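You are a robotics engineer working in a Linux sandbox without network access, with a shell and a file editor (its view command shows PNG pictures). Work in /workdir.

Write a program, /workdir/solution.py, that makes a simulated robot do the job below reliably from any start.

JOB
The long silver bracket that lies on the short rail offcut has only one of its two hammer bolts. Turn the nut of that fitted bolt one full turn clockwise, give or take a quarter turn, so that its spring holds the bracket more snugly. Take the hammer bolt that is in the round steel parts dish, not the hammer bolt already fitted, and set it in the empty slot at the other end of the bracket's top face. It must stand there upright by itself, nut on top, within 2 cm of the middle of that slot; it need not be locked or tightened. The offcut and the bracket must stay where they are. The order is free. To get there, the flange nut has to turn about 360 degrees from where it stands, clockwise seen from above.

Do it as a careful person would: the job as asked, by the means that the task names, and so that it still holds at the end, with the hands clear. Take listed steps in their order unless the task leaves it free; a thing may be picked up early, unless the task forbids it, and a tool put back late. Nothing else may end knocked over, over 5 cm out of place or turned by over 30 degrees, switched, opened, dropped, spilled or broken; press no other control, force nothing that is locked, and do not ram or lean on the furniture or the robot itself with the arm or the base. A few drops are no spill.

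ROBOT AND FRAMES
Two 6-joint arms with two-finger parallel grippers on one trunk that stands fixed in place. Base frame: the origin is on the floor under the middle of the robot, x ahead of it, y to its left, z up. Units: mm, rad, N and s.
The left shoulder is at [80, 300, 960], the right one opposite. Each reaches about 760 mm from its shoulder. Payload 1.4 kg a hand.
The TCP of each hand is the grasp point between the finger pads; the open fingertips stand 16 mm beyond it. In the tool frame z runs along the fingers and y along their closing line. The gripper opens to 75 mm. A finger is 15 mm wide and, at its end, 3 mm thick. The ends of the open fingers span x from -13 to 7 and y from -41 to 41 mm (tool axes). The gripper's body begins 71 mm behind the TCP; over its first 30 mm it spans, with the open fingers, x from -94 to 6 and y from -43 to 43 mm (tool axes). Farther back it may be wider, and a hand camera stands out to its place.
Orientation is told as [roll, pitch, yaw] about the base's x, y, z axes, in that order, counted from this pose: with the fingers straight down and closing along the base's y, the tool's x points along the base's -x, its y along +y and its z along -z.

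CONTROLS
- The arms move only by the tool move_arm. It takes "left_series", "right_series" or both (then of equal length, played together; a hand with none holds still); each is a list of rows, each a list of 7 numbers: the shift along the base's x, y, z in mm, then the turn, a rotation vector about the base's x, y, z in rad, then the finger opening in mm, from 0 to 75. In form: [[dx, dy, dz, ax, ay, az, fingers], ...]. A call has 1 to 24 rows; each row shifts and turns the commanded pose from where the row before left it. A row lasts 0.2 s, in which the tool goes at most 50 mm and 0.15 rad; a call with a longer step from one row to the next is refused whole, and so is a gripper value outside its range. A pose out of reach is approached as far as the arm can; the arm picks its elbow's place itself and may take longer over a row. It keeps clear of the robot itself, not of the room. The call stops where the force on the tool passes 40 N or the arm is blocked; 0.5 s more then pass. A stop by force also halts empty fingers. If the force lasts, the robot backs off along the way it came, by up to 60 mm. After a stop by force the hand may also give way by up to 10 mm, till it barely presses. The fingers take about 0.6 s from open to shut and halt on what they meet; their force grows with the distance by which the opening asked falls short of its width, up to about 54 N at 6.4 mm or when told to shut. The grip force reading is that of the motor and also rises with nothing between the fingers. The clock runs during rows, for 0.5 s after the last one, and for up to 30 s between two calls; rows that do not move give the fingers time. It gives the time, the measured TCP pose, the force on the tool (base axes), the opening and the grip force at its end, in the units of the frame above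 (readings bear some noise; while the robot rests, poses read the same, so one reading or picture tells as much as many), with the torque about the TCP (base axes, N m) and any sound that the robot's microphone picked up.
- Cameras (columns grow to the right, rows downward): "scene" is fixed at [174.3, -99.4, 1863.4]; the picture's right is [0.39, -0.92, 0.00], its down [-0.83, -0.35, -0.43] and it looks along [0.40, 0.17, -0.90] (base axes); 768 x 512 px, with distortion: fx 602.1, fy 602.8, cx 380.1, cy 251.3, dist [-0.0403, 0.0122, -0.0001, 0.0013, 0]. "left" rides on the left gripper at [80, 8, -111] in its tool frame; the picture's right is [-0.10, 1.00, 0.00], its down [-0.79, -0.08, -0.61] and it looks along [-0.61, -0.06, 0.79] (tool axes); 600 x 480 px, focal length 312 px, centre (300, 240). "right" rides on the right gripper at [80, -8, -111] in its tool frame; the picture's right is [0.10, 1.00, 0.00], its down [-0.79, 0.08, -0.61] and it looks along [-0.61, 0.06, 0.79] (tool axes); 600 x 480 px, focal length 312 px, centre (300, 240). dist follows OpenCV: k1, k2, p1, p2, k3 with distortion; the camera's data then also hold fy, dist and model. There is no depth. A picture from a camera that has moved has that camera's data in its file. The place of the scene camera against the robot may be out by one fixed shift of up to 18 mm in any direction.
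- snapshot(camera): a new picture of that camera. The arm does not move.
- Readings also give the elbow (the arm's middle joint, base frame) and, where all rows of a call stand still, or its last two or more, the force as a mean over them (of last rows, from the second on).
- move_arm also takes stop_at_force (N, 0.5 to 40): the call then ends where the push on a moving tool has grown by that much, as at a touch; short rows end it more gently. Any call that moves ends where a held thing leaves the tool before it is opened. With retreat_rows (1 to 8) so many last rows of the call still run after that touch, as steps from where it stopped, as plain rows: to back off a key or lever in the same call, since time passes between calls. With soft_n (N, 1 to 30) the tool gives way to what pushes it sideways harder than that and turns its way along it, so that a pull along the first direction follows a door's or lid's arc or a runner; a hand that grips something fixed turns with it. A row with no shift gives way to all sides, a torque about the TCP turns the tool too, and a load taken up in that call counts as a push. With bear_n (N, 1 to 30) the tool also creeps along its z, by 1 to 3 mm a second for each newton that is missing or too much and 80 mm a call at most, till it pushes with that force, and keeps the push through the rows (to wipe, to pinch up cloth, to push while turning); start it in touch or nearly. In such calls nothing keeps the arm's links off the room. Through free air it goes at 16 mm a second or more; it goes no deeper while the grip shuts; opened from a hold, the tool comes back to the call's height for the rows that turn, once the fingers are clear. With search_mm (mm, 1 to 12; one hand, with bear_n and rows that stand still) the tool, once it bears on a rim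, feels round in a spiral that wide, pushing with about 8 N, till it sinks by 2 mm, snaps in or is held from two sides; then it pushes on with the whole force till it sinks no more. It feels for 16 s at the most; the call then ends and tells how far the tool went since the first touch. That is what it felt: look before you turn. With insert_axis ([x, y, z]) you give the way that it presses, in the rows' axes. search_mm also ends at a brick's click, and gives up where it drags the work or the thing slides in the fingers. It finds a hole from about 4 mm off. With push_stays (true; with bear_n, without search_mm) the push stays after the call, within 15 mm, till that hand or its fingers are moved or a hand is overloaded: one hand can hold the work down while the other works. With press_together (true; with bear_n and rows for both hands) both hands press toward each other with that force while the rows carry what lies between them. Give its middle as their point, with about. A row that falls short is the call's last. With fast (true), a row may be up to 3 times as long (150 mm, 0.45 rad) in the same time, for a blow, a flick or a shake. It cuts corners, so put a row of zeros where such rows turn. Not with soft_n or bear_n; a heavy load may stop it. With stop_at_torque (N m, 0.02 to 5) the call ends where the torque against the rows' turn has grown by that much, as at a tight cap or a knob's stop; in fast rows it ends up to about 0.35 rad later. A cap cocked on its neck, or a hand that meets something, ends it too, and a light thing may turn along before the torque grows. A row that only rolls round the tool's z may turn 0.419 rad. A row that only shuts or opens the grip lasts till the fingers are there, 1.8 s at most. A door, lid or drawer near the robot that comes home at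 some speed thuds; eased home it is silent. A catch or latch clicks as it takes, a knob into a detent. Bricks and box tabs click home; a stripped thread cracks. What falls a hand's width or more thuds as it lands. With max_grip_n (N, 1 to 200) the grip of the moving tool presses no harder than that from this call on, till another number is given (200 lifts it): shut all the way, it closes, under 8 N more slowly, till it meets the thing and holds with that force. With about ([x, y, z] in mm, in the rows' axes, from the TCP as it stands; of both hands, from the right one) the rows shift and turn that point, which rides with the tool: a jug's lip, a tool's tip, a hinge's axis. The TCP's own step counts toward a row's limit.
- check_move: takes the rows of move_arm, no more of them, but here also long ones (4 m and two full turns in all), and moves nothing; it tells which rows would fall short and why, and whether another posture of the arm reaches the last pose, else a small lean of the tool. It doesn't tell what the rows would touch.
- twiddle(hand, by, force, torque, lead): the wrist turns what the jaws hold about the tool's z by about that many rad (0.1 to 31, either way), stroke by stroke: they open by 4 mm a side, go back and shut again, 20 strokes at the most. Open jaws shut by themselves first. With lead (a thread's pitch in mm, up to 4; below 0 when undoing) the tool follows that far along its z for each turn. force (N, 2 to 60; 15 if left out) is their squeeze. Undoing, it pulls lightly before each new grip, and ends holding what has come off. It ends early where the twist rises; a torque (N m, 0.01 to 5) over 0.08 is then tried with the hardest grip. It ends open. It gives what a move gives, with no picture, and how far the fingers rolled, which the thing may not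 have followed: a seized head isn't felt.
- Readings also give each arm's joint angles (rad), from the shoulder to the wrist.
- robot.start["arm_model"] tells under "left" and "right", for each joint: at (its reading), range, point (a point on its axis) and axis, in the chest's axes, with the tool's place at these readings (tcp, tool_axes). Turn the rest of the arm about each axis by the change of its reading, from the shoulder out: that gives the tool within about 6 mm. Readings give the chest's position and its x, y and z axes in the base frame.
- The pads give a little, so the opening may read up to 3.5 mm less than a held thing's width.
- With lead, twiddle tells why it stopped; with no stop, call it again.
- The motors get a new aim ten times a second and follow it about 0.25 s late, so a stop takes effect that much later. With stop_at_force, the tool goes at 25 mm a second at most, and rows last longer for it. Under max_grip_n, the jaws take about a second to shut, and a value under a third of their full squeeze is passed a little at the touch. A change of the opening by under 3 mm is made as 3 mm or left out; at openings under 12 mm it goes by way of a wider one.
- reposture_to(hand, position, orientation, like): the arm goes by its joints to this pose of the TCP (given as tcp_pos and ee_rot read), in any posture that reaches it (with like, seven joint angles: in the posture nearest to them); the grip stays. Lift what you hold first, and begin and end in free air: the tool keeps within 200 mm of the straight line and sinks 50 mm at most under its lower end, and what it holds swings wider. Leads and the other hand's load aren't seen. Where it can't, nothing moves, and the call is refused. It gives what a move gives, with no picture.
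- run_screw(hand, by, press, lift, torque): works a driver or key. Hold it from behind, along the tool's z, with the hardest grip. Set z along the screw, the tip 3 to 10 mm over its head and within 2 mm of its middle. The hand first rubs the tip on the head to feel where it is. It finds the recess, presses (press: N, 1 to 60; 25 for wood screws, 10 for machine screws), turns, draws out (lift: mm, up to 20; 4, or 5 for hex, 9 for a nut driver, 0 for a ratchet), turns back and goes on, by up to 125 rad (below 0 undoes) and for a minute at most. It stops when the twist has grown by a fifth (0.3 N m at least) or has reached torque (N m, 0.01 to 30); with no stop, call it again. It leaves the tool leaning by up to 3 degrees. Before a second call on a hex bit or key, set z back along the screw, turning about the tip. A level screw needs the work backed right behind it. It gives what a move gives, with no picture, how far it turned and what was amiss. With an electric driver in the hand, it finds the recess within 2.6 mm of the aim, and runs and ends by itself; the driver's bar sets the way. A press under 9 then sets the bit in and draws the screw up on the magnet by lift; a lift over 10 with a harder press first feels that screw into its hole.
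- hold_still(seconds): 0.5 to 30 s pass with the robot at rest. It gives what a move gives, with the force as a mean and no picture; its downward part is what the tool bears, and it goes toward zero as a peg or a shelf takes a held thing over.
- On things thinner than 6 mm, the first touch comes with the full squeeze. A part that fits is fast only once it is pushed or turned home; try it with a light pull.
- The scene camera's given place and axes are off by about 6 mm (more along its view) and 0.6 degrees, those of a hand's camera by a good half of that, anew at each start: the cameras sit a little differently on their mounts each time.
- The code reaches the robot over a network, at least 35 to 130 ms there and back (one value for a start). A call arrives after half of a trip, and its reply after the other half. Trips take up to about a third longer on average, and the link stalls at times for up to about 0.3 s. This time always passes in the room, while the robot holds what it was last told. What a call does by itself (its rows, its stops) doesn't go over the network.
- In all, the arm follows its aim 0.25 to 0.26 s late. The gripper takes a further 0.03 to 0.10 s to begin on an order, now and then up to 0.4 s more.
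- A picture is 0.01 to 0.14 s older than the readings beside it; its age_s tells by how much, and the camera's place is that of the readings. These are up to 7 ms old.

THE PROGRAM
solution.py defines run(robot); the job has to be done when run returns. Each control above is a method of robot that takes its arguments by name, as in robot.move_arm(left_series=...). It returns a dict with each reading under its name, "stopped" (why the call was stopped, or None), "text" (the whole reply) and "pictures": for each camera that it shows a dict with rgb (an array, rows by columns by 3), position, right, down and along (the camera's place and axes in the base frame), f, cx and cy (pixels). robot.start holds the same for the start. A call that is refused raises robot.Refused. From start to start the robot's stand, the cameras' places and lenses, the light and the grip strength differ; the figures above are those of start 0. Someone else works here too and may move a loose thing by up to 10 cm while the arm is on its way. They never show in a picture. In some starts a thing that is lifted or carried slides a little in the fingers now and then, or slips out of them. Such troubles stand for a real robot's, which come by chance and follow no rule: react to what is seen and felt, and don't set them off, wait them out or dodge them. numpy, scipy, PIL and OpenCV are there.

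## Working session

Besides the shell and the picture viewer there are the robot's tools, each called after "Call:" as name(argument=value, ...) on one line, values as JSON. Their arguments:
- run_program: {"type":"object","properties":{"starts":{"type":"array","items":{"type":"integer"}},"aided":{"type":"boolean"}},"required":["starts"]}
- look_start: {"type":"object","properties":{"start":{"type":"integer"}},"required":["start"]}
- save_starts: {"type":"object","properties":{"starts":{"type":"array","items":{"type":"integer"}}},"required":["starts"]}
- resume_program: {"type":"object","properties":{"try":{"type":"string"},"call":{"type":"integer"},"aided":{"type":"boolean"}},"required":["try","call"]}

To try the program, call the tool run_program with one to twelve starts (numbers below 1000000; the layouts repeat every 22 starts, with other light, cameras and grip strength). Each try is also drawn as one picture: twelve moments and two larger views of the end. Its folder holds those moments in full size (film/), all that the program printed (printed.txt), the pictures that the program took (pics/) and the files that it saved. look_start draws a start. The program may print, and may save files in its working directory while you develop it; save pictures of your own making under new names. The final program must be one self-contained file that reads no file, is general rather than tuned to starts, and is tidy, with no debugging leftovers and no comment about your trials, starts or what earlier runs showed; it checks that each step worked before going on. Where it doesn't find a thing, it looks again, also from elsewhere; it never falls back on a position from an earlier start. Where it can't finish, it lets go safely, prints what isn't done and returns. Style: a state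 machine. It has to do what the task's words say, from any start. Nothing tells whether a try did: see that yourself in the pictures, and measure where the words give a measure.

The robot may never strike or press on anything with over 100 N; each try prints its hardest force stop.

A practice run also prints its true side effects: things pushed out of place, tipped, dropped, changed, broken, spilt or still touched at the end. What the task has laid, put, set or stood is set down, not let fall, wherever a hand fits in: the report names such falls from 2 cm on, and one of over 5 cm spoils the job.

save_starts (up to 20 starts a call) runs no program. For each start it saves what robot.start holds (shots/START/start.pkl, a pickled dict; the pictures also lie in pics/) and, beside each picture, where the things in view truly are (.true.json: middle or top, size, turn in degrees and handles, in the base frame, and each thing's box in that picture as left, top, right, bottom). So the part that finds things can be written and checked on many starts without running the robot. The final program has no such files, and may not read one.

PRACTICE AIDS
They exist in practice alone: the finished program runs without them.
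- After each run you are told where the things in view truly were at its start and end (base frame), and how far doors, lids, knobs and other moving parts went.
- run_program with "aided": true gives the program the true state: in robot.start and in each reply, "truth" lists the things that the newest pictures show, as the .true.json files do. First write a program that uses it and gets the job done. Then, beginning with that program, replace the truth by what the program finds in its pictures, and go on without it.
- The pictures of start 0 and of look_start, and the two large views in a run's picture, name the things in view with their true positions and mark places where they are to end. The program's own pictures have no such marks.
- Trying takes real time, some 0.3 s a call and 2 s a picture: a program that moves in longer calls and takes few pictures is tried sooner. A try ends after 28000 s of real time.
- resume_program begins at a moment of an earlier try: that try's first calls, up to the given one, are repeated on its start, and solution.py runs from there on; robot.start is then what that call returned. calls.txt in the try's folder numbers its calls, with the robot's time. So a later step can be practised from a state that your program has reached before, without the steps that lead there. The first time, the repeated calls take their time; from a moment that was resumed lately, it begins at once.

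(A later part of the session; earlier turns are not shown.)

```bash
cd /workdir && sed -n 815,1320p /tmp/all.py
```

```text
# The job
# ---------------------------------------------------------------------------

TURN_NUT = "turning the fitted nut one turn clockwise"
SET_BOLT = "standing the spare bolt in the empty slot"
MOST_TROUBLES = 6

FULL_TURN, SIXTH = 2 * np.pi, np.pi / 3
FINGER_CORNER = FINGER[2] * (1, 0, 1)
GRIP_Z = 39.3
MOST_TILT, UPRIGHT = 67 * DEG, 6.5 * DEG
OPENING_ON_FLATS, OPENING_ON_NOTHING = (15.0, 17.9), 6.0

Grip = namedtuple("Grip", "hand tilt heading")


def grip_pose(foot, tilt, heading, lift=0.0):
    """The pose in which the fingers' lowest corners take an upright bolt's nut just above its flange."""
    tool = hand_pose((0, 0, 0), tilt, heading)
    corner = foot + (GRIP_Z + lift) * EZ + along(heading) * (0.14 * tilt / DEG - 6.2)
    return shifted(tool, corner - apply(tool, FINGER_CORNER))


def facing_away(held):
    """The same bolt in the tool's frame, with its x pointing away from the hand."""
    return held if held[2, 0] > 0 else held @ level((0, 0, 0), np.pi)


class Entry:
    """How a held bolt enters the slot: askew, so that the head's corner nearest to the shoulder dips in first.

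    Dragged toward the shoulder, that corner meets two walls of the slot. The soft arm gives way, and the
    head sinks in as it is levelled. Places are the corner's, along the slot and across it toward the shoulder.
    """

    LEAN, MOST_DIP = 7 * DEG, 16 * DEG
    BEFORE, LANDING, PAST_CORNER, PAST_END = (-35, 0), (-10, 1.5), (-23, 11), (-23, 7)

    def __init__(self, rail, hand, tool):
        self.hand = hand
        self.slot = rail @ level(SLOT, 0 if tool[:3, 2] @ rail[:3, 0] > 0 else np.pi)
        self.side = np.sign(apply(inverse(self.slot), hand.shoulder)[1])
        self.corner = np.array([-HEAD_HALF[0], self.side * HEAD_HALF[1], 0])

    def tool(self, held, place, z, roll, dip):
        askew = pose((place[0], self.side * place[1], z), turn((-self.side * roll, -dip, 0)))
        return self.slot @ askew @ pose(-self.corner) @ inverse(held)

    def tool_in_reach(self, held, place, z, lean=LEAN):
        """The tool's pose for a place of the corner, dipped by as much more as keeps the arm from stretching."""
        tools = [self.tool(held, place, z, lean, dip) for dip in np.arange(lean, self.MOST_DIP, DEG)]
        return next(filter(self.hand.reaches, tools), tools[-1])


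class Job:
    """What is known of the work, and the states that do it."""

    def __init__(self, robot):
        self.robot = robot
        calibration = Calibration()
        self.hands = [Hand(robot, name, calibration) for name in ("left", "right")]
        self.hand = None
        self.task, self.open_tasks, self.troubles = TURN_NUT, [TURN_NUT, SET_BOLT], Counter()
        self.rail = self.dish = None
        # The fitted nut: where its bolt's foot would be, its yaw in the rail's frame, and the next stroke.
        self.nut = self.first_nut_yaw = self.nut_yaw = None
        self.sweep = 0.0
        # The spare bolt: its pose standing and in the tool's frame, and its nut's turn against its head.
        self.bolt = self.held = self.grip = self.entry = None
        self.spare_phase = 0.0

    @property
    def nut_turned(self):
        return 0.0 if self.nut_yaw is None else self.first_nut_yaw - self.nut_yaw

    @property
    def nut_heading(self):
        return yaw_of(self.rail) + self.nut_yaw

    @property
    def fitted_foot(self):
        """Where the foot of a loose bolt would be whose nut stood where the fitted nut does."""
        return apply(self.rail, (0, 0, FITTED_FOOT_Z - NUT_PITCH * self.nut_turned / FULL_TURN))

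    @property
    def spare_foot(self):
        """Where the foot of an upright bolt would be whose nut stood where the spare bolt's does."""
        return apply(self.bolt, GRIP_Z * EZ) - GRIP_Z * EZ

    def from_slot(self, bolt):
        return apply(inverse(self.rail), bolt[:3, 3]) - SLOT

    def is_on_flats(self):
        return OPENING_ON_FLATS[0] < self.hand.opening < OPENING_ON_FLATS[1]

    # --- Looking

    def see_scene(self):
        """Places the rail and the dish roughly, and tells whether both were clear to see."""
        picture = Picture(self.robot.snapshot(camera="scene")["pictures"]["scene"])
        rail = find_rail(picture)
        if self.rail is None or np.linalg.norm(apply(rail.placement, SLOT) - apply(self.rail, SLOT)) > 8:
            self.rail = rail.placement
        dish = find_dish(picture, self.rail[2, 3] + BENCH_Z)
        self.dish = dish.placement
        return min(rail.quality, dish.quality) > 0.38

    def see_rail(self, picture):
        hand = self.hand
        fit = locate(picture, rail_outline, hand.in_camera(self.rail), hand.doubts(), trials=40)
        if fit.quality < 0.33 or fit.points < 35:
            raise NotSeen("the rail")
        hand.learn(self.rail, fit.placement)

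    def see_fitted_nut(self):
        hand = self.hand
        picture = hand.look()
        self.see_rail(picture)
        fit = fit_nut(picture, hand.in_camera(pose(self.fitted_foot)), (1, 1, 0.7))
        if fit.quality < 0.25:
            raise NotSeen("the fitted nut")
        seen = hand.camera @ fit.placement
        self.nut = (seen[:3, 3] + self.fitted_foot) / 2
        yaw = yaw_of(inverse(self.rail) @ seen)
        if self.nut_yaw is None:
            self.first_nut_yaw = self.nut_yaw = yaw
        self.nut_yaw += wrap(yaw - self.nut_yaw, SIXTH)

    def fit_standing_bolt(self, picture, bolt, spreads, *details, lean=0.7 * DEG, strays=10):
        in_dish = inverse(self.dish) @ bolt

        def outline_from(eye):
            outline = visible(washer, flange, stud, *details)(eye)
            return outline[over_rim(apply(in_dish, outline[:, :3]), apply(in_dish, eye), 3)]

        guess = self.hand.in_camera(bolt)
        doubts, wide_doubts = (np.vstack([slides(guess, sizes), swings(guess, [lean, lean, 0])])
                               for sizes in (spreads, np.add(spreads, (strays, strays, 0))))
        return follow(picture, outline_from, guess, doubts, wide_doubts)

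    def place_bolt(self, fit, least_quality):
        if fit.quality < least_quality or fit.points < 35:
            raise NotSeen("the spare bolt")
        seen = self.hand.camera @ fit.placement
        self.bolt = seen if lean_of(seen) > UPRIGHT else level(seen[:3, 3], yaw_of(seen))

    def see_standing_bolt(self, picture, spread, strays=10):
        """Places the spare bolt anew from close by."""
        spreads = (spread, spread, min(spread, 2))
        self.place_bolt(self.fit_standing_bolt(picture, self.bolt, spreads, nut_at(self.spare_phase), strays=strays), 0.28)

    def see_bolt_in_dish(self, picture):
        hand = self.hand
        guess = hand.in_camera(self.dish)
        doubts = np.vstack([slides(guess, [12, 12, 3]), swings(guess, [DEG, DEG, 0])])
        fit = locate(picture, dish_outline, guess, doubts, trials=20)
        if fit.quality < 0.35:
            raise NotSeen("the dish")
        self.dish = level((hand.camera @ fit.placement)[:3, 3], 0)
        self.place_bolt(self.fit_standing_bolt(picture, shifted(self.dish, DISH_FLOOR_Z * EZ), (12, 12, 2)), 0.36)

    def see_bolt_on_bracket(self, picture):
        """The bolt may stand in the slot or on the top, or lean with either end of its head on the slot's rim."""
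        self.see_rail(picture)
        stances = [((0, 0, -SLOT_DEPTH), 0), ((0, 0, 0), 0), ((7, 0, -3), -19 * DEG), ((-7, 0, -3), 19 * DEG)]
        fits = (self.fit_standing_bolt(picture, self.rail @ pose(SLOT + foot, turn(lean * EY)), (4, 3, 2), lean=3.5 * DEG)
                for foot, lean in stances)
        self.place_bolt(max(fits, key=lambda fit: fit.weight), 0.36)

    def see_bolt_turns(self, picture):
        """Finds which way the standing bolt's head and nut are turned."""
        fit = self.fit_standing_bolt(picture, self.bolt, (4, 4, 2))
        self.place_bolt(fit, 0.36)
        placement = fit.placement
        yaw = best_turn(picture, visible(hammer_head), placement, np.arange(-90, 90, 3) * DEG)
        phase = yaw_of(inverse(placement) @ fit_nut(picture, placement, (0.5, 0.5, 0.5)).placement)
        self.bolt = self.bolt @ level((0, 0, 0), yaw)
        self.spare_phase = wrap(phase - yaw, SIXTH)

    def see_held_bolt(self, picture, looseness):
        """Places the bolt in the fingers anew, also if it has slid, and marks it as hiding the view."""
        hand = self.hand
        to_camera = inverse(hand.mount)
        guess, at_nut = to_camera @ self.held, to_camera @ pose(apply(self.held, GRIP_Z * EZ))
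        doubts = np.vstack([slides(at_nut, [1, 0.3, 1]), swings(at_nut, np.array([0.7, 1.5, 0.7]) * DEG),
                            swings(guess, [0, 0, DEG])])
        on_rail = inverse(self.rail) @ hand.tool @ self.held

        def outline_from(eye):
            outline = visible(washer, flange, stud, nut_at(self.spare_phase), hammer_head)(eye)
            x, y, z = apply(on_rail, outline[:, :3]).T
            return outline[(z > 0) | (np.hypot(x - SLOT[0], y - SLOT[1]) > 40)]

        fit = follow(picture, outline_from, guess, looseness * doubts, 5 * doubts)
        if fit.quality < 0.28:
            raise NotSeen("the bolt in the fingers")
        self.held = hand.mount @ fit.placement
        for hull in bolt_hulls():
            picture.cover(apply(fit.placement, hull))

    def see_bolt_at_slot(self):
        """The held bolt's pose in the slot's frame."""
        picture = self.hand.look()
        self.see_held_bolt(picture, 1)
        self.see_rail(picture)
        return inverse(self.entry.slot) @ self.hand.tool @ self.held

    def seek(self, see, spot, back, up, least_tilt, swing=0.0):
        """Looks at a spot with the TCP so far before and above it; if that fails, from either side and higher up."""
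        hand, failure = self.hand, Trouble(f"the {self.hand.name} hand gets no view of the work")
        for aside, higher in ((0, 0), (-18 * DEG, 15), (18 * DEG, 30)):
            heading = hand.bearing(spot) + swing + aside
            place = spot - back * along(heading) + (up + higher) * EZ
            tilt = self.easiest_tilt(hand, lambda tilt: [hand_pose(place, tilt, heading)], least_tilt)
            if tilt is not None:
                hand.move(hand_pose(place, tilt, heading))
                try:
                    return see(hand.look())
                except NotSeen as trouble:
                    failure = trouble
        raise failure

    # --- Planning

    def is_clear(self, hand, tool):
        """Whether the hand's camera stays off the bench, the rail and the dish."""
        camera = apply(tool, hand.mount[:3, 3])
        x, y, z = apply(inverse(self.rail), camera)
        to_rail = np.linalg.norm(np.maximum([abs(x + 4) - 54, abs(y) - 150, z], 0))
        to_bolt = np.linalg.norm(np.maximum([np.hypot(x, y) - WASHER_RADIUS, z - 30], 0))
        u, v, w = apply(inverse(self.dish), camera)
        to_dish = np.linalg.norm(np.maximum([np.hypot(u, v) - DISH_RIM_RADIUS, w - DISH_RIM_Z], 0))
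        return min(to_rail, to_bolt, to_dish, z - BENCH_Z) > 30

    def can_hold(self, hand, *tools):
        return all(self.is_clear(hand, tool) and hand.reaches(tool) for tool in tools)

    def easiest_tilt(self, hand, poses_at, least):
        """The least tilt at which the hand can take all of these poses, or None."""
        return next((tilt for tilt in np.arange(least, MOST_TILT, 2 * DEG) if self.can_hold(hand, *poses_at(tilt))), None)

    def plan_stroke(self):
        """The grip and the sweep of the next stroke; strokes lie about the line from the shoulder."""
        hand, foot = self.hand, self.fitted_foot
        middle = hand.bearing(foot) + 5 * DEG
        heading = middle + SIXTH / 2 + wrap(self.nut_heading - middle - SIXTH / 2, SIXTH)
        sweep = min(heading - middle + SIXTH / 2, FULL_TURN - self.nut_turned)
        tilt = self.easiest_tilt(hand, lambda tilt: [grip_pose(foot, tilt, heading - part) for part in (0, sweep)], 40 * DEG)
        if tilt is None:
            raise Trouble("the fitted nut is out of reach")
        return Grip(hand, tilt, heading), sweep

    def plan_pick(self):
        """The grip on the spare bolt's nut with which one hand gets it into the slot most easily."""
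        def poses(hand, tilt, heading, dip):
            grip = grip_pose(self.spare_foot, tilt, heading)
            entry, held = Entry(self.rail, hand, grip), facing_away(inverse(grip) @ self.bolt)
            return grip, shifted(grip, 30 * EZ), entry.tool(held, Entry.LANDING, 0, 0, dip)

        headings = wrap(yaw_of(self.bolt) + self.spare_phase, SIXTH) + np.arange(-1, 2) * SIXTH
        for dip in np.arange(0, Entry.MOST_DIP, 2 * DEG):
            grips = [Grip(hand, self.easiest_tilt(hand, lambda tilt: poses(hand, tilt, heading, dip), 48 * DEG), heading)
                     for hand in self.hands for heading in headings]
            grips = [grip for grip in grips if grip.tilt is not None]
            if grips:
                return min(grips, key=lambda grip: grip.tilt + 0.3 * abs(grip.heading))
        raise Trouble("no hand reaches both the spare bolt and the slot")

    # --- Moves that several states share

    def nearest_hand(self, place):
        return min(self.hands, key=lambda hand: np.linalg.norm(place[:3, 3] - hand.shoulder))

    def take_hand(self, hand):
        """Sends the other hand to rest and brings this one up to where its moves begin."""
        if hand is not self.hand:
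            self.rest_hand()
            self.hand = hand
            hand.go_to_rest()

    def rest_hand(self):
        """Draws the open fingers back from the work, and takes the hand up and away."""
        hand = self.hand
        if hand:
            drawn_back = shifted(hand.tool, -40 * hand.tool[:3, 2])
            rise = max(0, self.rail[2, 3] + 80 - drawn_back[2, 3])
            hand.go_to_rest(drawn_back, shifted(drawn_back, rise * (EZ - along(hand.bearing(hand.tool[:3, 3])))))
            self.hand = None

    def raise_bolt(self):
        """Takes the held bolt straight up, so that its head cannot drag the bracket, and tells whether it is above it."""
        hand = self.hand
        for _ in range(4):
            height = self.from_slot(hand.tool @ self.held)[2]
            if height > 12:
                return True
            hand.move(shifted(hand.tool, (26 - height) * EZ), pace=12)
        return False

    # --- States. Each returns the next one.

    def survey(self):
        """Chooses the next task and looks over the bench, if need be again with both arms out of the way."""
        self.rest_hand()
        self.task = next((task for task in self.open_tasks if self.troubles[task] < MOST_TROUBLES), None)
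        if self.task is None:
            return self.report
        if not self.see_scene():
            for hand in self.hands:
                hand.go_to_rest()
            self.see_scene()
        if self.task == TURN_NUT:
            return self.find_nut
        return self.check_bolt if self.entry else self.find_bolt

    def find_nut(self):
        self.take_hand(self.nearest_hand(self.rail))
        hand, foot = self.hand, self.fitted_foot
        self.seek(self.see_rail, self.rail[:3, 3], 80, 110, 35 * DEG, 10 * DEG)
        aside = (-20 + 15 * (self.troubles[TURN_NUT] % 3)) * DEG
        hand.move(grip_pose(foot, 42 * DEG, hand.bearing(foot) + aside, 30), pace=20)
        return self.check_nut

    def check_nut(self):
        self.see_fitted_nut()
        if self.nut_turned < FULL_TURN - 15 * DEG:
            return self.grip_nut
        self.open_tasks.remove(TURN_NUT)
        return self.survey

    def grip_nut(self):
        (hand, tilt, heading), self.sweep = self.plan_stroke()
        hand.move(grip_pose(self.nut, tilt, heading, 4), pace=15, jaws=AROUND_NUT)
        for _ in range(4):
            self.see_fitted_nut()
            heading += wrap(self.nut_heading - 2 * DEG - heading, SIXTH)
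            if hand.settle(grip_pose(self.nut, tilt, heading), (2.0, 1.3, 1.3), FINGER_CORNER):
                hand.set_jaws(SHUT)
                if self.is_on_flats():
                    return self.turn_nut
                hand.set_jaws(AROUND_NUT)
        raise Trouble("the fingers do not get the fitted nut by its flats")

    def turn_nut(self):
        """One stroke about the bolt's axis. Jaws that slip over the nut's corners would open wider."""
        hand, start = self.hand, self.hand.tool
        parts = int(self.sweep / (0.6 * SIXTH)) + 1
        for angles in np.split(np.linspace(0, self.sweep, 6 * parts + 1)[1:], parts):
            before = hand.tool
            hand.move(*(turned(start, -angle * EZ, self.nut) for angle in angles), pace=20)
            step = offset(before, hand.tool)[5]
            if not self.is_on_flats() or step > -0.5 * self.sweep / parts:
                raise Trouble("the fitted nut does not follow the fingers")
            self.nut_yaw += step
        hand.let_go(AROUND_NUT)
        return self.check_nut

    def find_bolt(self):
        self.take_hand(self.nearest_hand(self.dish))
        self.seek(self.see_rail, apply(self.rail, SLOT), 160, 100, 40 * DEG)
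        self.seek(self.see_bolt_in_dish, self.dish[:3, 3], 50, 165, 35 * DEG)
        return self.approach_bolt

    def approach_bolt(self):
        self.seek(self.see_bolt_turns, self.spare_foot, 25, 90, 48 * DEG, 8 * DEG)
        hand, tilt, heading = self.grip = self.plan_pick()
        if hand is not self.hand:
            self.take_hand(hand)
            self.seek(self.see_rail, apply(self.rail, SLOT), 160, 100, 40 * DEG)
            hand.move(grip_pose(self.spare_foot - 40 * along(heading), tilt, heading, 40 - self.from_slot(self.bolt)[2]))
        for lift, spread in ((45, 5), (16, 2.5)):
            hand.move(grip_pose(self.spare_foot, tilt, heading, lift), jaws=AROUND_BOLT, pace=10)
            self.see_standing_bolt(hand.look(), spread)
        return self.grip_bolt

    def grip_bolt(self):
        """The dish's wall may hide the bolt from this low; the opening tells whether the fingers have its nut."""
        hand, tilt, heading = self.grip
        for _ in range(8):
            hand.settle(grip_pose(self.spare_foot, tilt, heading), (1.8, 1.3, 1.1), FINGER_CORNER)
            with suppress(NotSeen):
                self.see_standing_bolt(hand.look(), 1.2, strays=0)
            if hand.is_at(grip_pose(self.spare_foot, tilt, heading), (2.4, 1.8, 1.5), FINGER_CORNER):
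                hand.set_jaws(SHUT)
                if self.is_on_flats():
                    return self.lift_bolt
                if hand.opening < OPENING_ON_NOTHING:
                    break
                hand.set_jaws(AROUND_BOLT)
        raise Trouble("the fingers do not get the spare bolt by its nut")

    def lift_bolt(self):
        hand = self.hand
        self.held = facing_away(inverse(hand.tool) @ self.bolt)
        self.held[1, 3] -= apply(self.held, GRIP_Z * EZ)[1]
        self.entry = Entry(self.rail, hand, hand.tool)
        hand.bears_bolt = True
        hand.move(shifted(hand.tool, 35 * EZ), pace=8, learning=0.2)
        self.see_held_bolt(hand.look(), 3)
        return self.carry_bolt

    def carry_bolt(self):
        if not self.raise_bolt():
            return self.release_bolt
        self.hand.move(self.entry.tool_in_reach(self.held, Entry.BEFORE, 20), pace=15)
        self.see_bolt_at_slot()
        return self.aim_bolt

    def aim_bolt(self):
        hand, entry = self.hand, self.entry
        hover = entry.tool_in_reach(self.held, Entry.LANDING, 7)
        if not self.is_clear(hand, hover):
            raise Trouble("the bolt hangs too far askew in the fingers")
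        hand.move(hover, pace=3, learning=0.2)
        self.see_bolt_at_slot()
        hand.settle(entry.tool_in_reach(self.held, Entry.LANDING, 5), (3, 2, 3), apply(self.held, entry.corner), rounds=3)
        return self.insert_bolt

    def insert_bolt(self):
        hand, entry = self.hand, self.entry
        way = [(Entry.LANDING, -16), (Entry.PAST_CORNER, -21), (Entry.PAST_END, -22, 0.0)]
        for _ in range(2):
            hand.move(*(entry.tool_in_reach(self.held, *station) for station in way), pace=2)
            first, last = apply(self.see_bolt_at_slot(), [entry.corner, -entry.corner])[:, 2]
            if max(first, last) < -1.2:
                return self.release_bolt
            if first > -1.5:
                break
            way = [(Entry.PAST_CORNER, -24), (Entry.PAST_END, -26, 0.0)]
        raise Trouble("the bolt's head does not go into the slot")

    def release_bolt(self):
        hand = self.hand
        hand.let_go(AROUND_BOLT)
        self.held = None
        hand.move(shifted(hand.tool, -45 * hand.tool[:3, 2]), pace=8)
        return self.check_bolt

    def check_bolt(self):
        """The bolt has to stand upright on the floor of the slot; else it is taken again."""
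        if self.hand is None:
            self.take_hand(self.entry.hand)
            self.seek(self.see_rail, apply(self.rail, SLOT), 160, 100, 40 * DEG)
        try:
            self.seek(self.see_bolt_on_bracket, apply(self.rail, SLOT), 40, 62, 45 * DEG, -10 * DEG)
        except NotSeen:
            return self.find_bolt
        x, y, z = self.from_slot(self.bolt)
        if np.hypot(x, y) < 10 and z < -SLOT_DEPTH / 2 and lean_of(self.bolt) < UPRIGHT:
            self.open_tasks.remove(SET_BOLT)
            return self.survey
        self.troubles[SET_BOLT] += 1
        return self.approach_bolt if self.troubles[SET_BOLT] < MOST_TROUBLES else self.survey

    def put_bolt_back(self):
        """Stands the bolt in the dish again, to take it anew or to leave it safe."""
        if not self.raise_bolt():
            return self.release_bolt
        hand, tilt, heading = self.grip
        floor = shifted(self.dish, DISH_FLOOR_Z * EZ)
        down = floor @ level((0, 0, 0), yaw_of(hand.tool @ self.held)) @ inverse(self.held)
        if not self.can_hold(hand, down):
            down = grip_pose(floor[:3, 3], tilt, heading)
        hand.move(shifted(down, (25 - self.from_slot(floor)[2]) * EZ), shifted(down, 15 * EZ), pace=15)
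        hand.move(shifted(down, -6 * EZ), pace=2)
        hand.let_go(AROUND_BOLT)
        self.held = self.entry = None
        return self.survey

    def recover(self):
        """With the bolt still in the fingers it is tried again or put back; else all is looked at afresh."""
        hand = self.hand
        if hand:
            hand.wait()
            if self.held is not None and hand.opening > OPENING_ON_NOTHING:
                return self.carry_bolt if self.troubles[SET_BOLT] % 3 and self.troubles[SET_BOLT] < MOST_TROUBLES else self.put_bolt_back
            self.held = None
            hand.let_go(max(hand.jaws, AROUND_BOLT))
        return self.survey

    def report(self):
        for task in self.open_tasks:
            print("Not done:", task)
        return None

    def after(self, trouble):
        """The state that follows a trouble."""
        print("Trouble:", trouble)
        self.troubles[self.task] += 1
        return self.recover if self.troubles[self.task] < MOST_TROUBLES + 3 else self.report


def run(robot):
    job = Job(robot)
    state = job.survey
    while state:
        try:
            state = state()
        except (Trouble, robot.Refused) as trouble:
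            state = job.after(trouble)
```

```bash
cd /workdir && awk 'length>120 {print FILENAME":"FNR": "length}' src/*.py; python3 - <<'E'
import ast,re,collections
src=open('/tmp/all.py').read()
t=ast.parse(src)
names=collections.Counter(re.findall(r'[A-Za-z_][A-Za-z_0-9]*',src))
defs=set()
for n in ast.walk(t):
    if isinstance(n,(ast.FunctionDef,ast.ClassDef)): defs.add(n.name)
    if isinstance(n,ast.Name) and isinstance(n.ctx,ast.Store): defs.add(n.id)
    if isinstance(n,ast.Attribute) and isinstance(n.ctx,ast.Store): defs.add(n.attr)
    if isinstance(n,ast.alias): defs.add(n.asname or n.name)
    if isinstance(n,ast.arg): defs.add(n.arg)
print([d for d in defs if names[d]<2])
# unused locals per function
for f in ast.walk(t):
    if isinstance(f,ast.FunctionDef):
        st={n.id for n in ast.walk(f) if isinstance(n,ast.Name) and isinstance(n.ctx,ast.Store)}|{a.arg for a in f.args.args}
        ld={n.id for n in ast.walk(f) if isinstance(n,ast.Name) and isinstance(n.ctx,ast.Load)}
        u=st-ld-{'_','self'}
        if u: print(f.name,u)
# attributes stored but never loaded
sa={n.attr for n in ast.walk(t) if isinstance(n,ast.Attribute) and isinstance(n.ctx,ast.Store)}
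la={n.attr for n in ast.walk(t) if isinstance(n,ast.Attribute) and isinstance(n.ctx,ast.Load)}
print(sa-la)
E
grep -n "self.picture\|self.height\|self.rgb\|self.robot" /tmp/all.py | head -30; cat dev/ed.py
```

```text
src/20_models.py:112: 130
src/20_models.py:142: 122
src/20_models.py:144: 127
src/20_models.py:145: 129
src/30_vision.py:42: 124
src/30_vision.py:56: 124
src/30_vision.py:182: 124
src/30_vision.py:200: 132
src/30_vision.py:211: 126
src/30_vision.py:213: 125
src/40_arm.py:262: 130
src/40_arm.py:267: 122
src/50_job.py:151: 123
src/50_job.py:167: 122
src/50_job.py:241: 122
src/50_job.py:249: 125
src/50_job.py:263: 121
src/50_job.py:292: 122
src/50_job.py:371: 121
src/50_job.py:417: 122
src/50_job.py:477: 137
['run', '__str__']
{'picture'}
305:        self.rgb = np.asarray(shot["rgb"])
310:        self.free = np.ones(self.rgb.shape[:2], np.uint8)
311:        self.slope_x, self.slope_y = colour_slopes(self.rgb)
503:        self.picture, self.height = picture, height
506:        self.rgb = cv2.remap(picture.rgb, pixels.astype(np.float32), None, cv2.INTER_LINEAR, borderMode=cv2.BORDER_REPLICATE)
507:        self.maps = edge_maps(*colour_slopes(self.rgb))
517:            found.append((score, level([*(self.MIDDLE + self.CELL * shift), self.height], yaw)))
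648:        self.robot, self.name, self.calibration = robot, name, calibration
704:            reply = self.robot.move_arm(**{self.name + "_series": rows})
756:            self.take_readings(self.robot.reposture_to(hand=self.name, position=self.aim[:3, 3].tolist(),
764:            self.take_readings(self.robot.hold_still(seconds=0.5))
773:        picture = Picture(self.robot.snapshot(camera=self.name)["pictures"][self.name])
873:        self.robot = robot
914:        picture = Picture(self.robot.snapshot(camera="scene")["pictures"]["scene"])
def edit(p,*pairs):
    s=open(p).read()
    for a,b in pairs:
        assert s.count(a)==1,(a,s.count(a));s=s.replace(a,b)
    open(p,'w').write(s)
```

```bash
cd /workdir && cp -r src src_v4 && cat dev/fault.py && cat dev/hooks.py | head -80 && cat dev/sum.sh
```

```text
import os
def _next_fault():
    for k,f in enumerate(open('/workdir/dev/faults.txt').read().split()):
        try: os.mkdir('/workdir/dev/taken/%d'%k);return f
        except FileExistsError: pass
    return 'none'
F={}
_i=Job.__init__
def _init(s,r):
    _i(s,r);F.clear();F.update(name=_next_fault(),n=Counter());print('FAULT',F['name'])
    s.open_tasks.remove(SET_BOLT if F['name'].startswith('nut') else TURN_NUT)
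Job.__init__=_init
def count(k): F['n'][k]+=1;return F['n'][k]
_ins=Job.insert_bolt
def insert_bolt(s):
    n=count('ins');f=F['name'];h,e=s.hand,s.entry
    if f=='miss' and n<=3 or f=='top' and n==1:
        h.move(e.tool_in_reach(s.held,(-14,-9),4),e.tool_in_reach(s.held,(-14,-9),-10,0.0),pace=2);s.see_bolt_at_slot()
        if f=='top': return s.release_bolt
        raise Trouble('injected miss')
    if f=='lean' and n==1:
        h.move(e.tool_in_reach(s.held,(-6,6.3),6,12*DEG),pace=3);s.see_bolt_at_slot()
        h.settle(e.tool_in_reach(s.held,(-8,6.3),3,12*DEG),(1.5,1,2),apply(s.held,e.corner),rounds=4)
        h.move(e.tool_in_reach(s.held,(-8,6.3),-12,12*DEG),pace=2);s.see_bolt_at_slot();return s.release_bolt
    o=_ins(s)
    if f=='pull' and n<=3: raise Trouble('injected pull')
    return o
Job.insert_bolt=insert_bolt
def shove(s,d):
    v=d*along(np.random.default_rng(int(d)).uniform(0,7));s.dish=shifted(s.dish,v)
    if s.bolt is not None: s.bolt=shifted(s.bolt,v)
    note('SHOVE',v)
_fb=Job.find_bolt
def find_bolt(s):
    if F['name']=='moved' and count('fb')==1: shove(s,95)
    return _fb(s)
Job.find_bolt=find_bolt
_pp=Job.plan_pick
def plan_pick(s):
    g=_pp(s)
    if F['name']=='moved':
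        n=count('pp')
        if n<=2: shove(s,(0,70,22)[n])
    return g
Job.plan_pick=plan_pick
_gn=Job.grip_nut
def grip_nut(s):
    n=count('gn');h=s.hand
    if F['name']=='nutstop' and n==2:
        h.move(grip_pose(s.nut,45*DEG,h.bearing(s.nut),0),pace=10,jaws=WIDE)
        r=s.robot.move_arm(**{h.name+'_series':[[0,0,-5,0,0,0,75]]*16},stop_at_force=9);h.take_readings(r)
        h.aim,h.aim_is_known=h.reading,False;raise Trouble('injected stop')
    return _gn(s)
Job.grip_nut=grip_nut
_tn=Job.turn_nut
def turn_nut(s):
    if F['name']=='nutstop' and count('tn')==3:
        h=s.hand;st=h.tool;h.move(*(turned(st,-a*EZ,s.nut) for a in np.linspace(0,20*DEG,4)[1:]),pace=20);s.nut_yaw+=offset(st,h.tool)[5];raise Trouble('injected')
    return _tn(s)
Job.turn_nut=turn_nut


import pickle, time, traceback
np.set_printoptions(suppress=True,linewidth=200,precision=2)
LOG=[];CUR={};OUT=[]
class Rec:
    def __init__(s,r): s._r=r;s.start=r.start;s.Refused=r.Refused;s.last=r.start;s.truth=r.start.get('truth');s.n=0
    def __getattr__(s,n):
        f=getattr(s._r,n)
        def g(**kw):
            e={'hands':{h.name:dict(aim=h.aim.copy(),error=h.error_at(h.angles),mount=h.mount.copy(),given=h.given_mount.copy(),opening=h.opening,leads=h.leads.copy()) for h in CUR['job'].hands},
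               'job':{k:(v.copy() if isinstance(v,np.ndarray) else v) for k,v in vars(CUR['job']).items() if isinstance(v,(np.ndarray,float,int))}}
            o=f(**kw);s.n+=1
            if 'clock' in o and 'left_opening' in o: s.last=o
            if 'truth' in o: s.truth=o['truth']
            e.update({k:v for k,v in o.items() if k!='pictures'})
            e['call']=n;e['kw']=kw;e['pics']=o.get('pictures',{});e['n']=s.n;e['state']=CUR.get('state')
            if o.get('stopped'): note('STOPPED',o['stopped'])
            if 'sound' in o['text'] or 'hear' in o['text']: note('SOUND',[l for l in o['text'].split('\n') if 'sound' in l or 'hear' in l])
            LOG.append(e);return o
        return g
def note(*a): OUT.append(' '.join(['[%d]'%CUR['r'].n]+['%.2f'%x if isinstance(x,float) else str(x) for x in a]))
def tr(name): return [t for t in (CUR['r'].truth or []) if t['name']==name]
def is_fitted(t):
    r=tr('rail offcut');return bool(r) and abs(t['centre'][1]-r[0]['centre'][1])<8 and abs(t['centre'][2]-962)<3
def truth_bolt(fitted=False): return [(t['centre'],t['yaw'],t['tilt']) for t in tr('hammer bolt') if is_fitted(t)==fitted]
def truth_nut(): return [t['now'] for t in tr('flange nut')]
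def FT():
    n=CUR['job'].hand.name;l=CUR['r'].last;return l[n+'_ft_force'],l[n+'_moment']
def spy(cls,name,after=None,before=None):
    f=getattr(cls,name,None)
    if f is None: return
    def g(s,*a,**k):
        if before: before(s,*a,**k)
        try: o=f(s,*a,**k)
        except Trouble as t:
            if not getattr(t,'told',0): t.told=1;note('TROUBLE in',name,t,Q())
            raise
        if after: after(s,o,*a,**k)
        return o
    g.__name__=name;setattr(cls,name,g)
_refine=refine;FITS=[]
def refine(*a,**k): f=_refine(*a,**k);FITS.append(f);return f
_locate=locate
def locate(*a,**k):
    n=len(FITS);f=_locate(*a,**k);del FITS[n:];FITS.append(f);return f
def Q():
    f=max(FITS,key=lambda f:f.quality) if FITS else None;del FITS[:]
    return 'q %.2f/%d'%(f.quality,f.points) if f else ''
def six(e): return '%s %s'%(np.round(e[:3],1),np.round(e[3:]/DEG,1))
spy(Job,'__init__',lambda s,o,*a:CUR.update(job=s))
def _st(name): return lambda s,*a:(CUR.update(state=name),note('==',name))
for _n in 'survey find_nut check_nut grip_nut turn_nut find_bolt approach_bolt grip_bolt lift_bolt carry_bolt aim_bolt insert_bolt release_bolt check_bolt put_bolt_back recover report'.split(): spy(Job,_n,before=_st(_n))
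spy(Hand,'find_mount',lambda s,o,*a:note('mount',Q(),six(offset(s.given_mount,s.mount))))
spy(Hand,'learn',lambda s,o,*a:note('rail',Q(),'surprise',six(s.error_at(s.angles)-CUR['e0']),'err',six(s.error_at(s.angles))),lambda s,*a:CUR.update(e0=s.error_at(s.angles)))
spy(Job,'see_fitted_nut',lambda s,o:note('nut',Q(),np.round(s.nut-s.fitted_foot,1),'turned %.1f'%(s.nut_turned/DEG),truth_nut(),truth_bolt(1)))
spy(Job,'see_scene',lambda s,o,*a:note('scene',o,Q(),s.rail[:3,3],s.dish[:3,3]))
spy(Job,'place_bolt',lambda s,o,f,*a,**k:note('bolt','q %.2f/%d'%(f.quality,f.points),Q() and s.bolt[:3,3],'vs slot',s.from_slot(s.bolt),'lean %.1f'%(lean_of(s.hand.camera@f.placement)/DEG),truth_bolt()))
spy(Job,'see_bolt_turns',lambda s,o,*a:note('turns',Q(),yaw_of(s.bolt)/DEG,s.spare_phase/DEG))
spy(Job,'see_held_bolt',lambda s,o,*a:note('held',Q(),apply(s.held,GRIP_Z*EZ),turn_of(s.held[:3,:3]@CUR['h0'][:3,:3].T)/DEG,s.hand.opening,truth_bolt()),lambda s,*a:CUR.update(h0=s.held))
spy(Job,'see_bolt_at_slot',lambda s,b:note('AT SLOT',apply(b,s.entry.corner),apply(b,-s.entry.corner),turn_of(b[:3,:3])/DEG,*FT()))
spy(Job,'plan_pick',lambda s,g:note('plan',g.hand.name,g.tilt/DEG,g.heading/DEG))
spy(Job,'plan_stroke',lambda s,g:note('stroke',g[0].tilt/DEG,g[0].heading/DEG,g[1]/DEG))
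spy(Hand,'settle',lambda s,o,goal,tol,p,**k:note('settle',o,apply(s.tool,p)-apply(goal,p),'elbow %.2f'%s.angles[2]))
spy(Hand,'set_jaws',lambda s,o,j:note('jaws',j,s.opening,*FT(),truth_bolt(CUR['state'].endswith('nut'))))
spy(Hand,'move',lambda s,o,*g,**k:note('moved',six(offset(g[-1],s.tool)),'elbow %.2f'%s.angles[2],*FT()) if not k.get('learning') or CUR['state'] in('carry_bolt','aim_bolt','insert_bolt') else 0)
_run=run
def run(robot):
    del LOG[:];del OUT[:]
    r=CUR['r']=Rec(robot)
    try: _run(r)
    except Exception: note(traceback.format_exc());raise
    finally:
        pickle.dump(dict(start=r.start,log=LOG),open('log.pkl','wb'));open('notes.txt','w').write('\n'.join(OUT)+'\n')

for d in /workdir/runs/$1*; do echo "## $(basename $d) $(cat $d/printed.txt | tr '\n' ';')"; grep -E "TROUBLE|STOP|SOUND|Traceback|settle False" $d/notes.txt | cut -c1-170; 
awk '/ mount q/{m=m" "$4} / held q/{h=h" "substr($4,1,4)} / bolt q/{b=b" "substr($4,1,4)} / nut q/{if(n==""||$4<n)n=$4} / rail q/{if(r==""||$4<r)r=$4} /AT SLOT/{s=$0} END{print "  m"m" h"h" b"b" n "n" r "r; print "  "substr(s,1,78)}' $d/notes.txt; done
```

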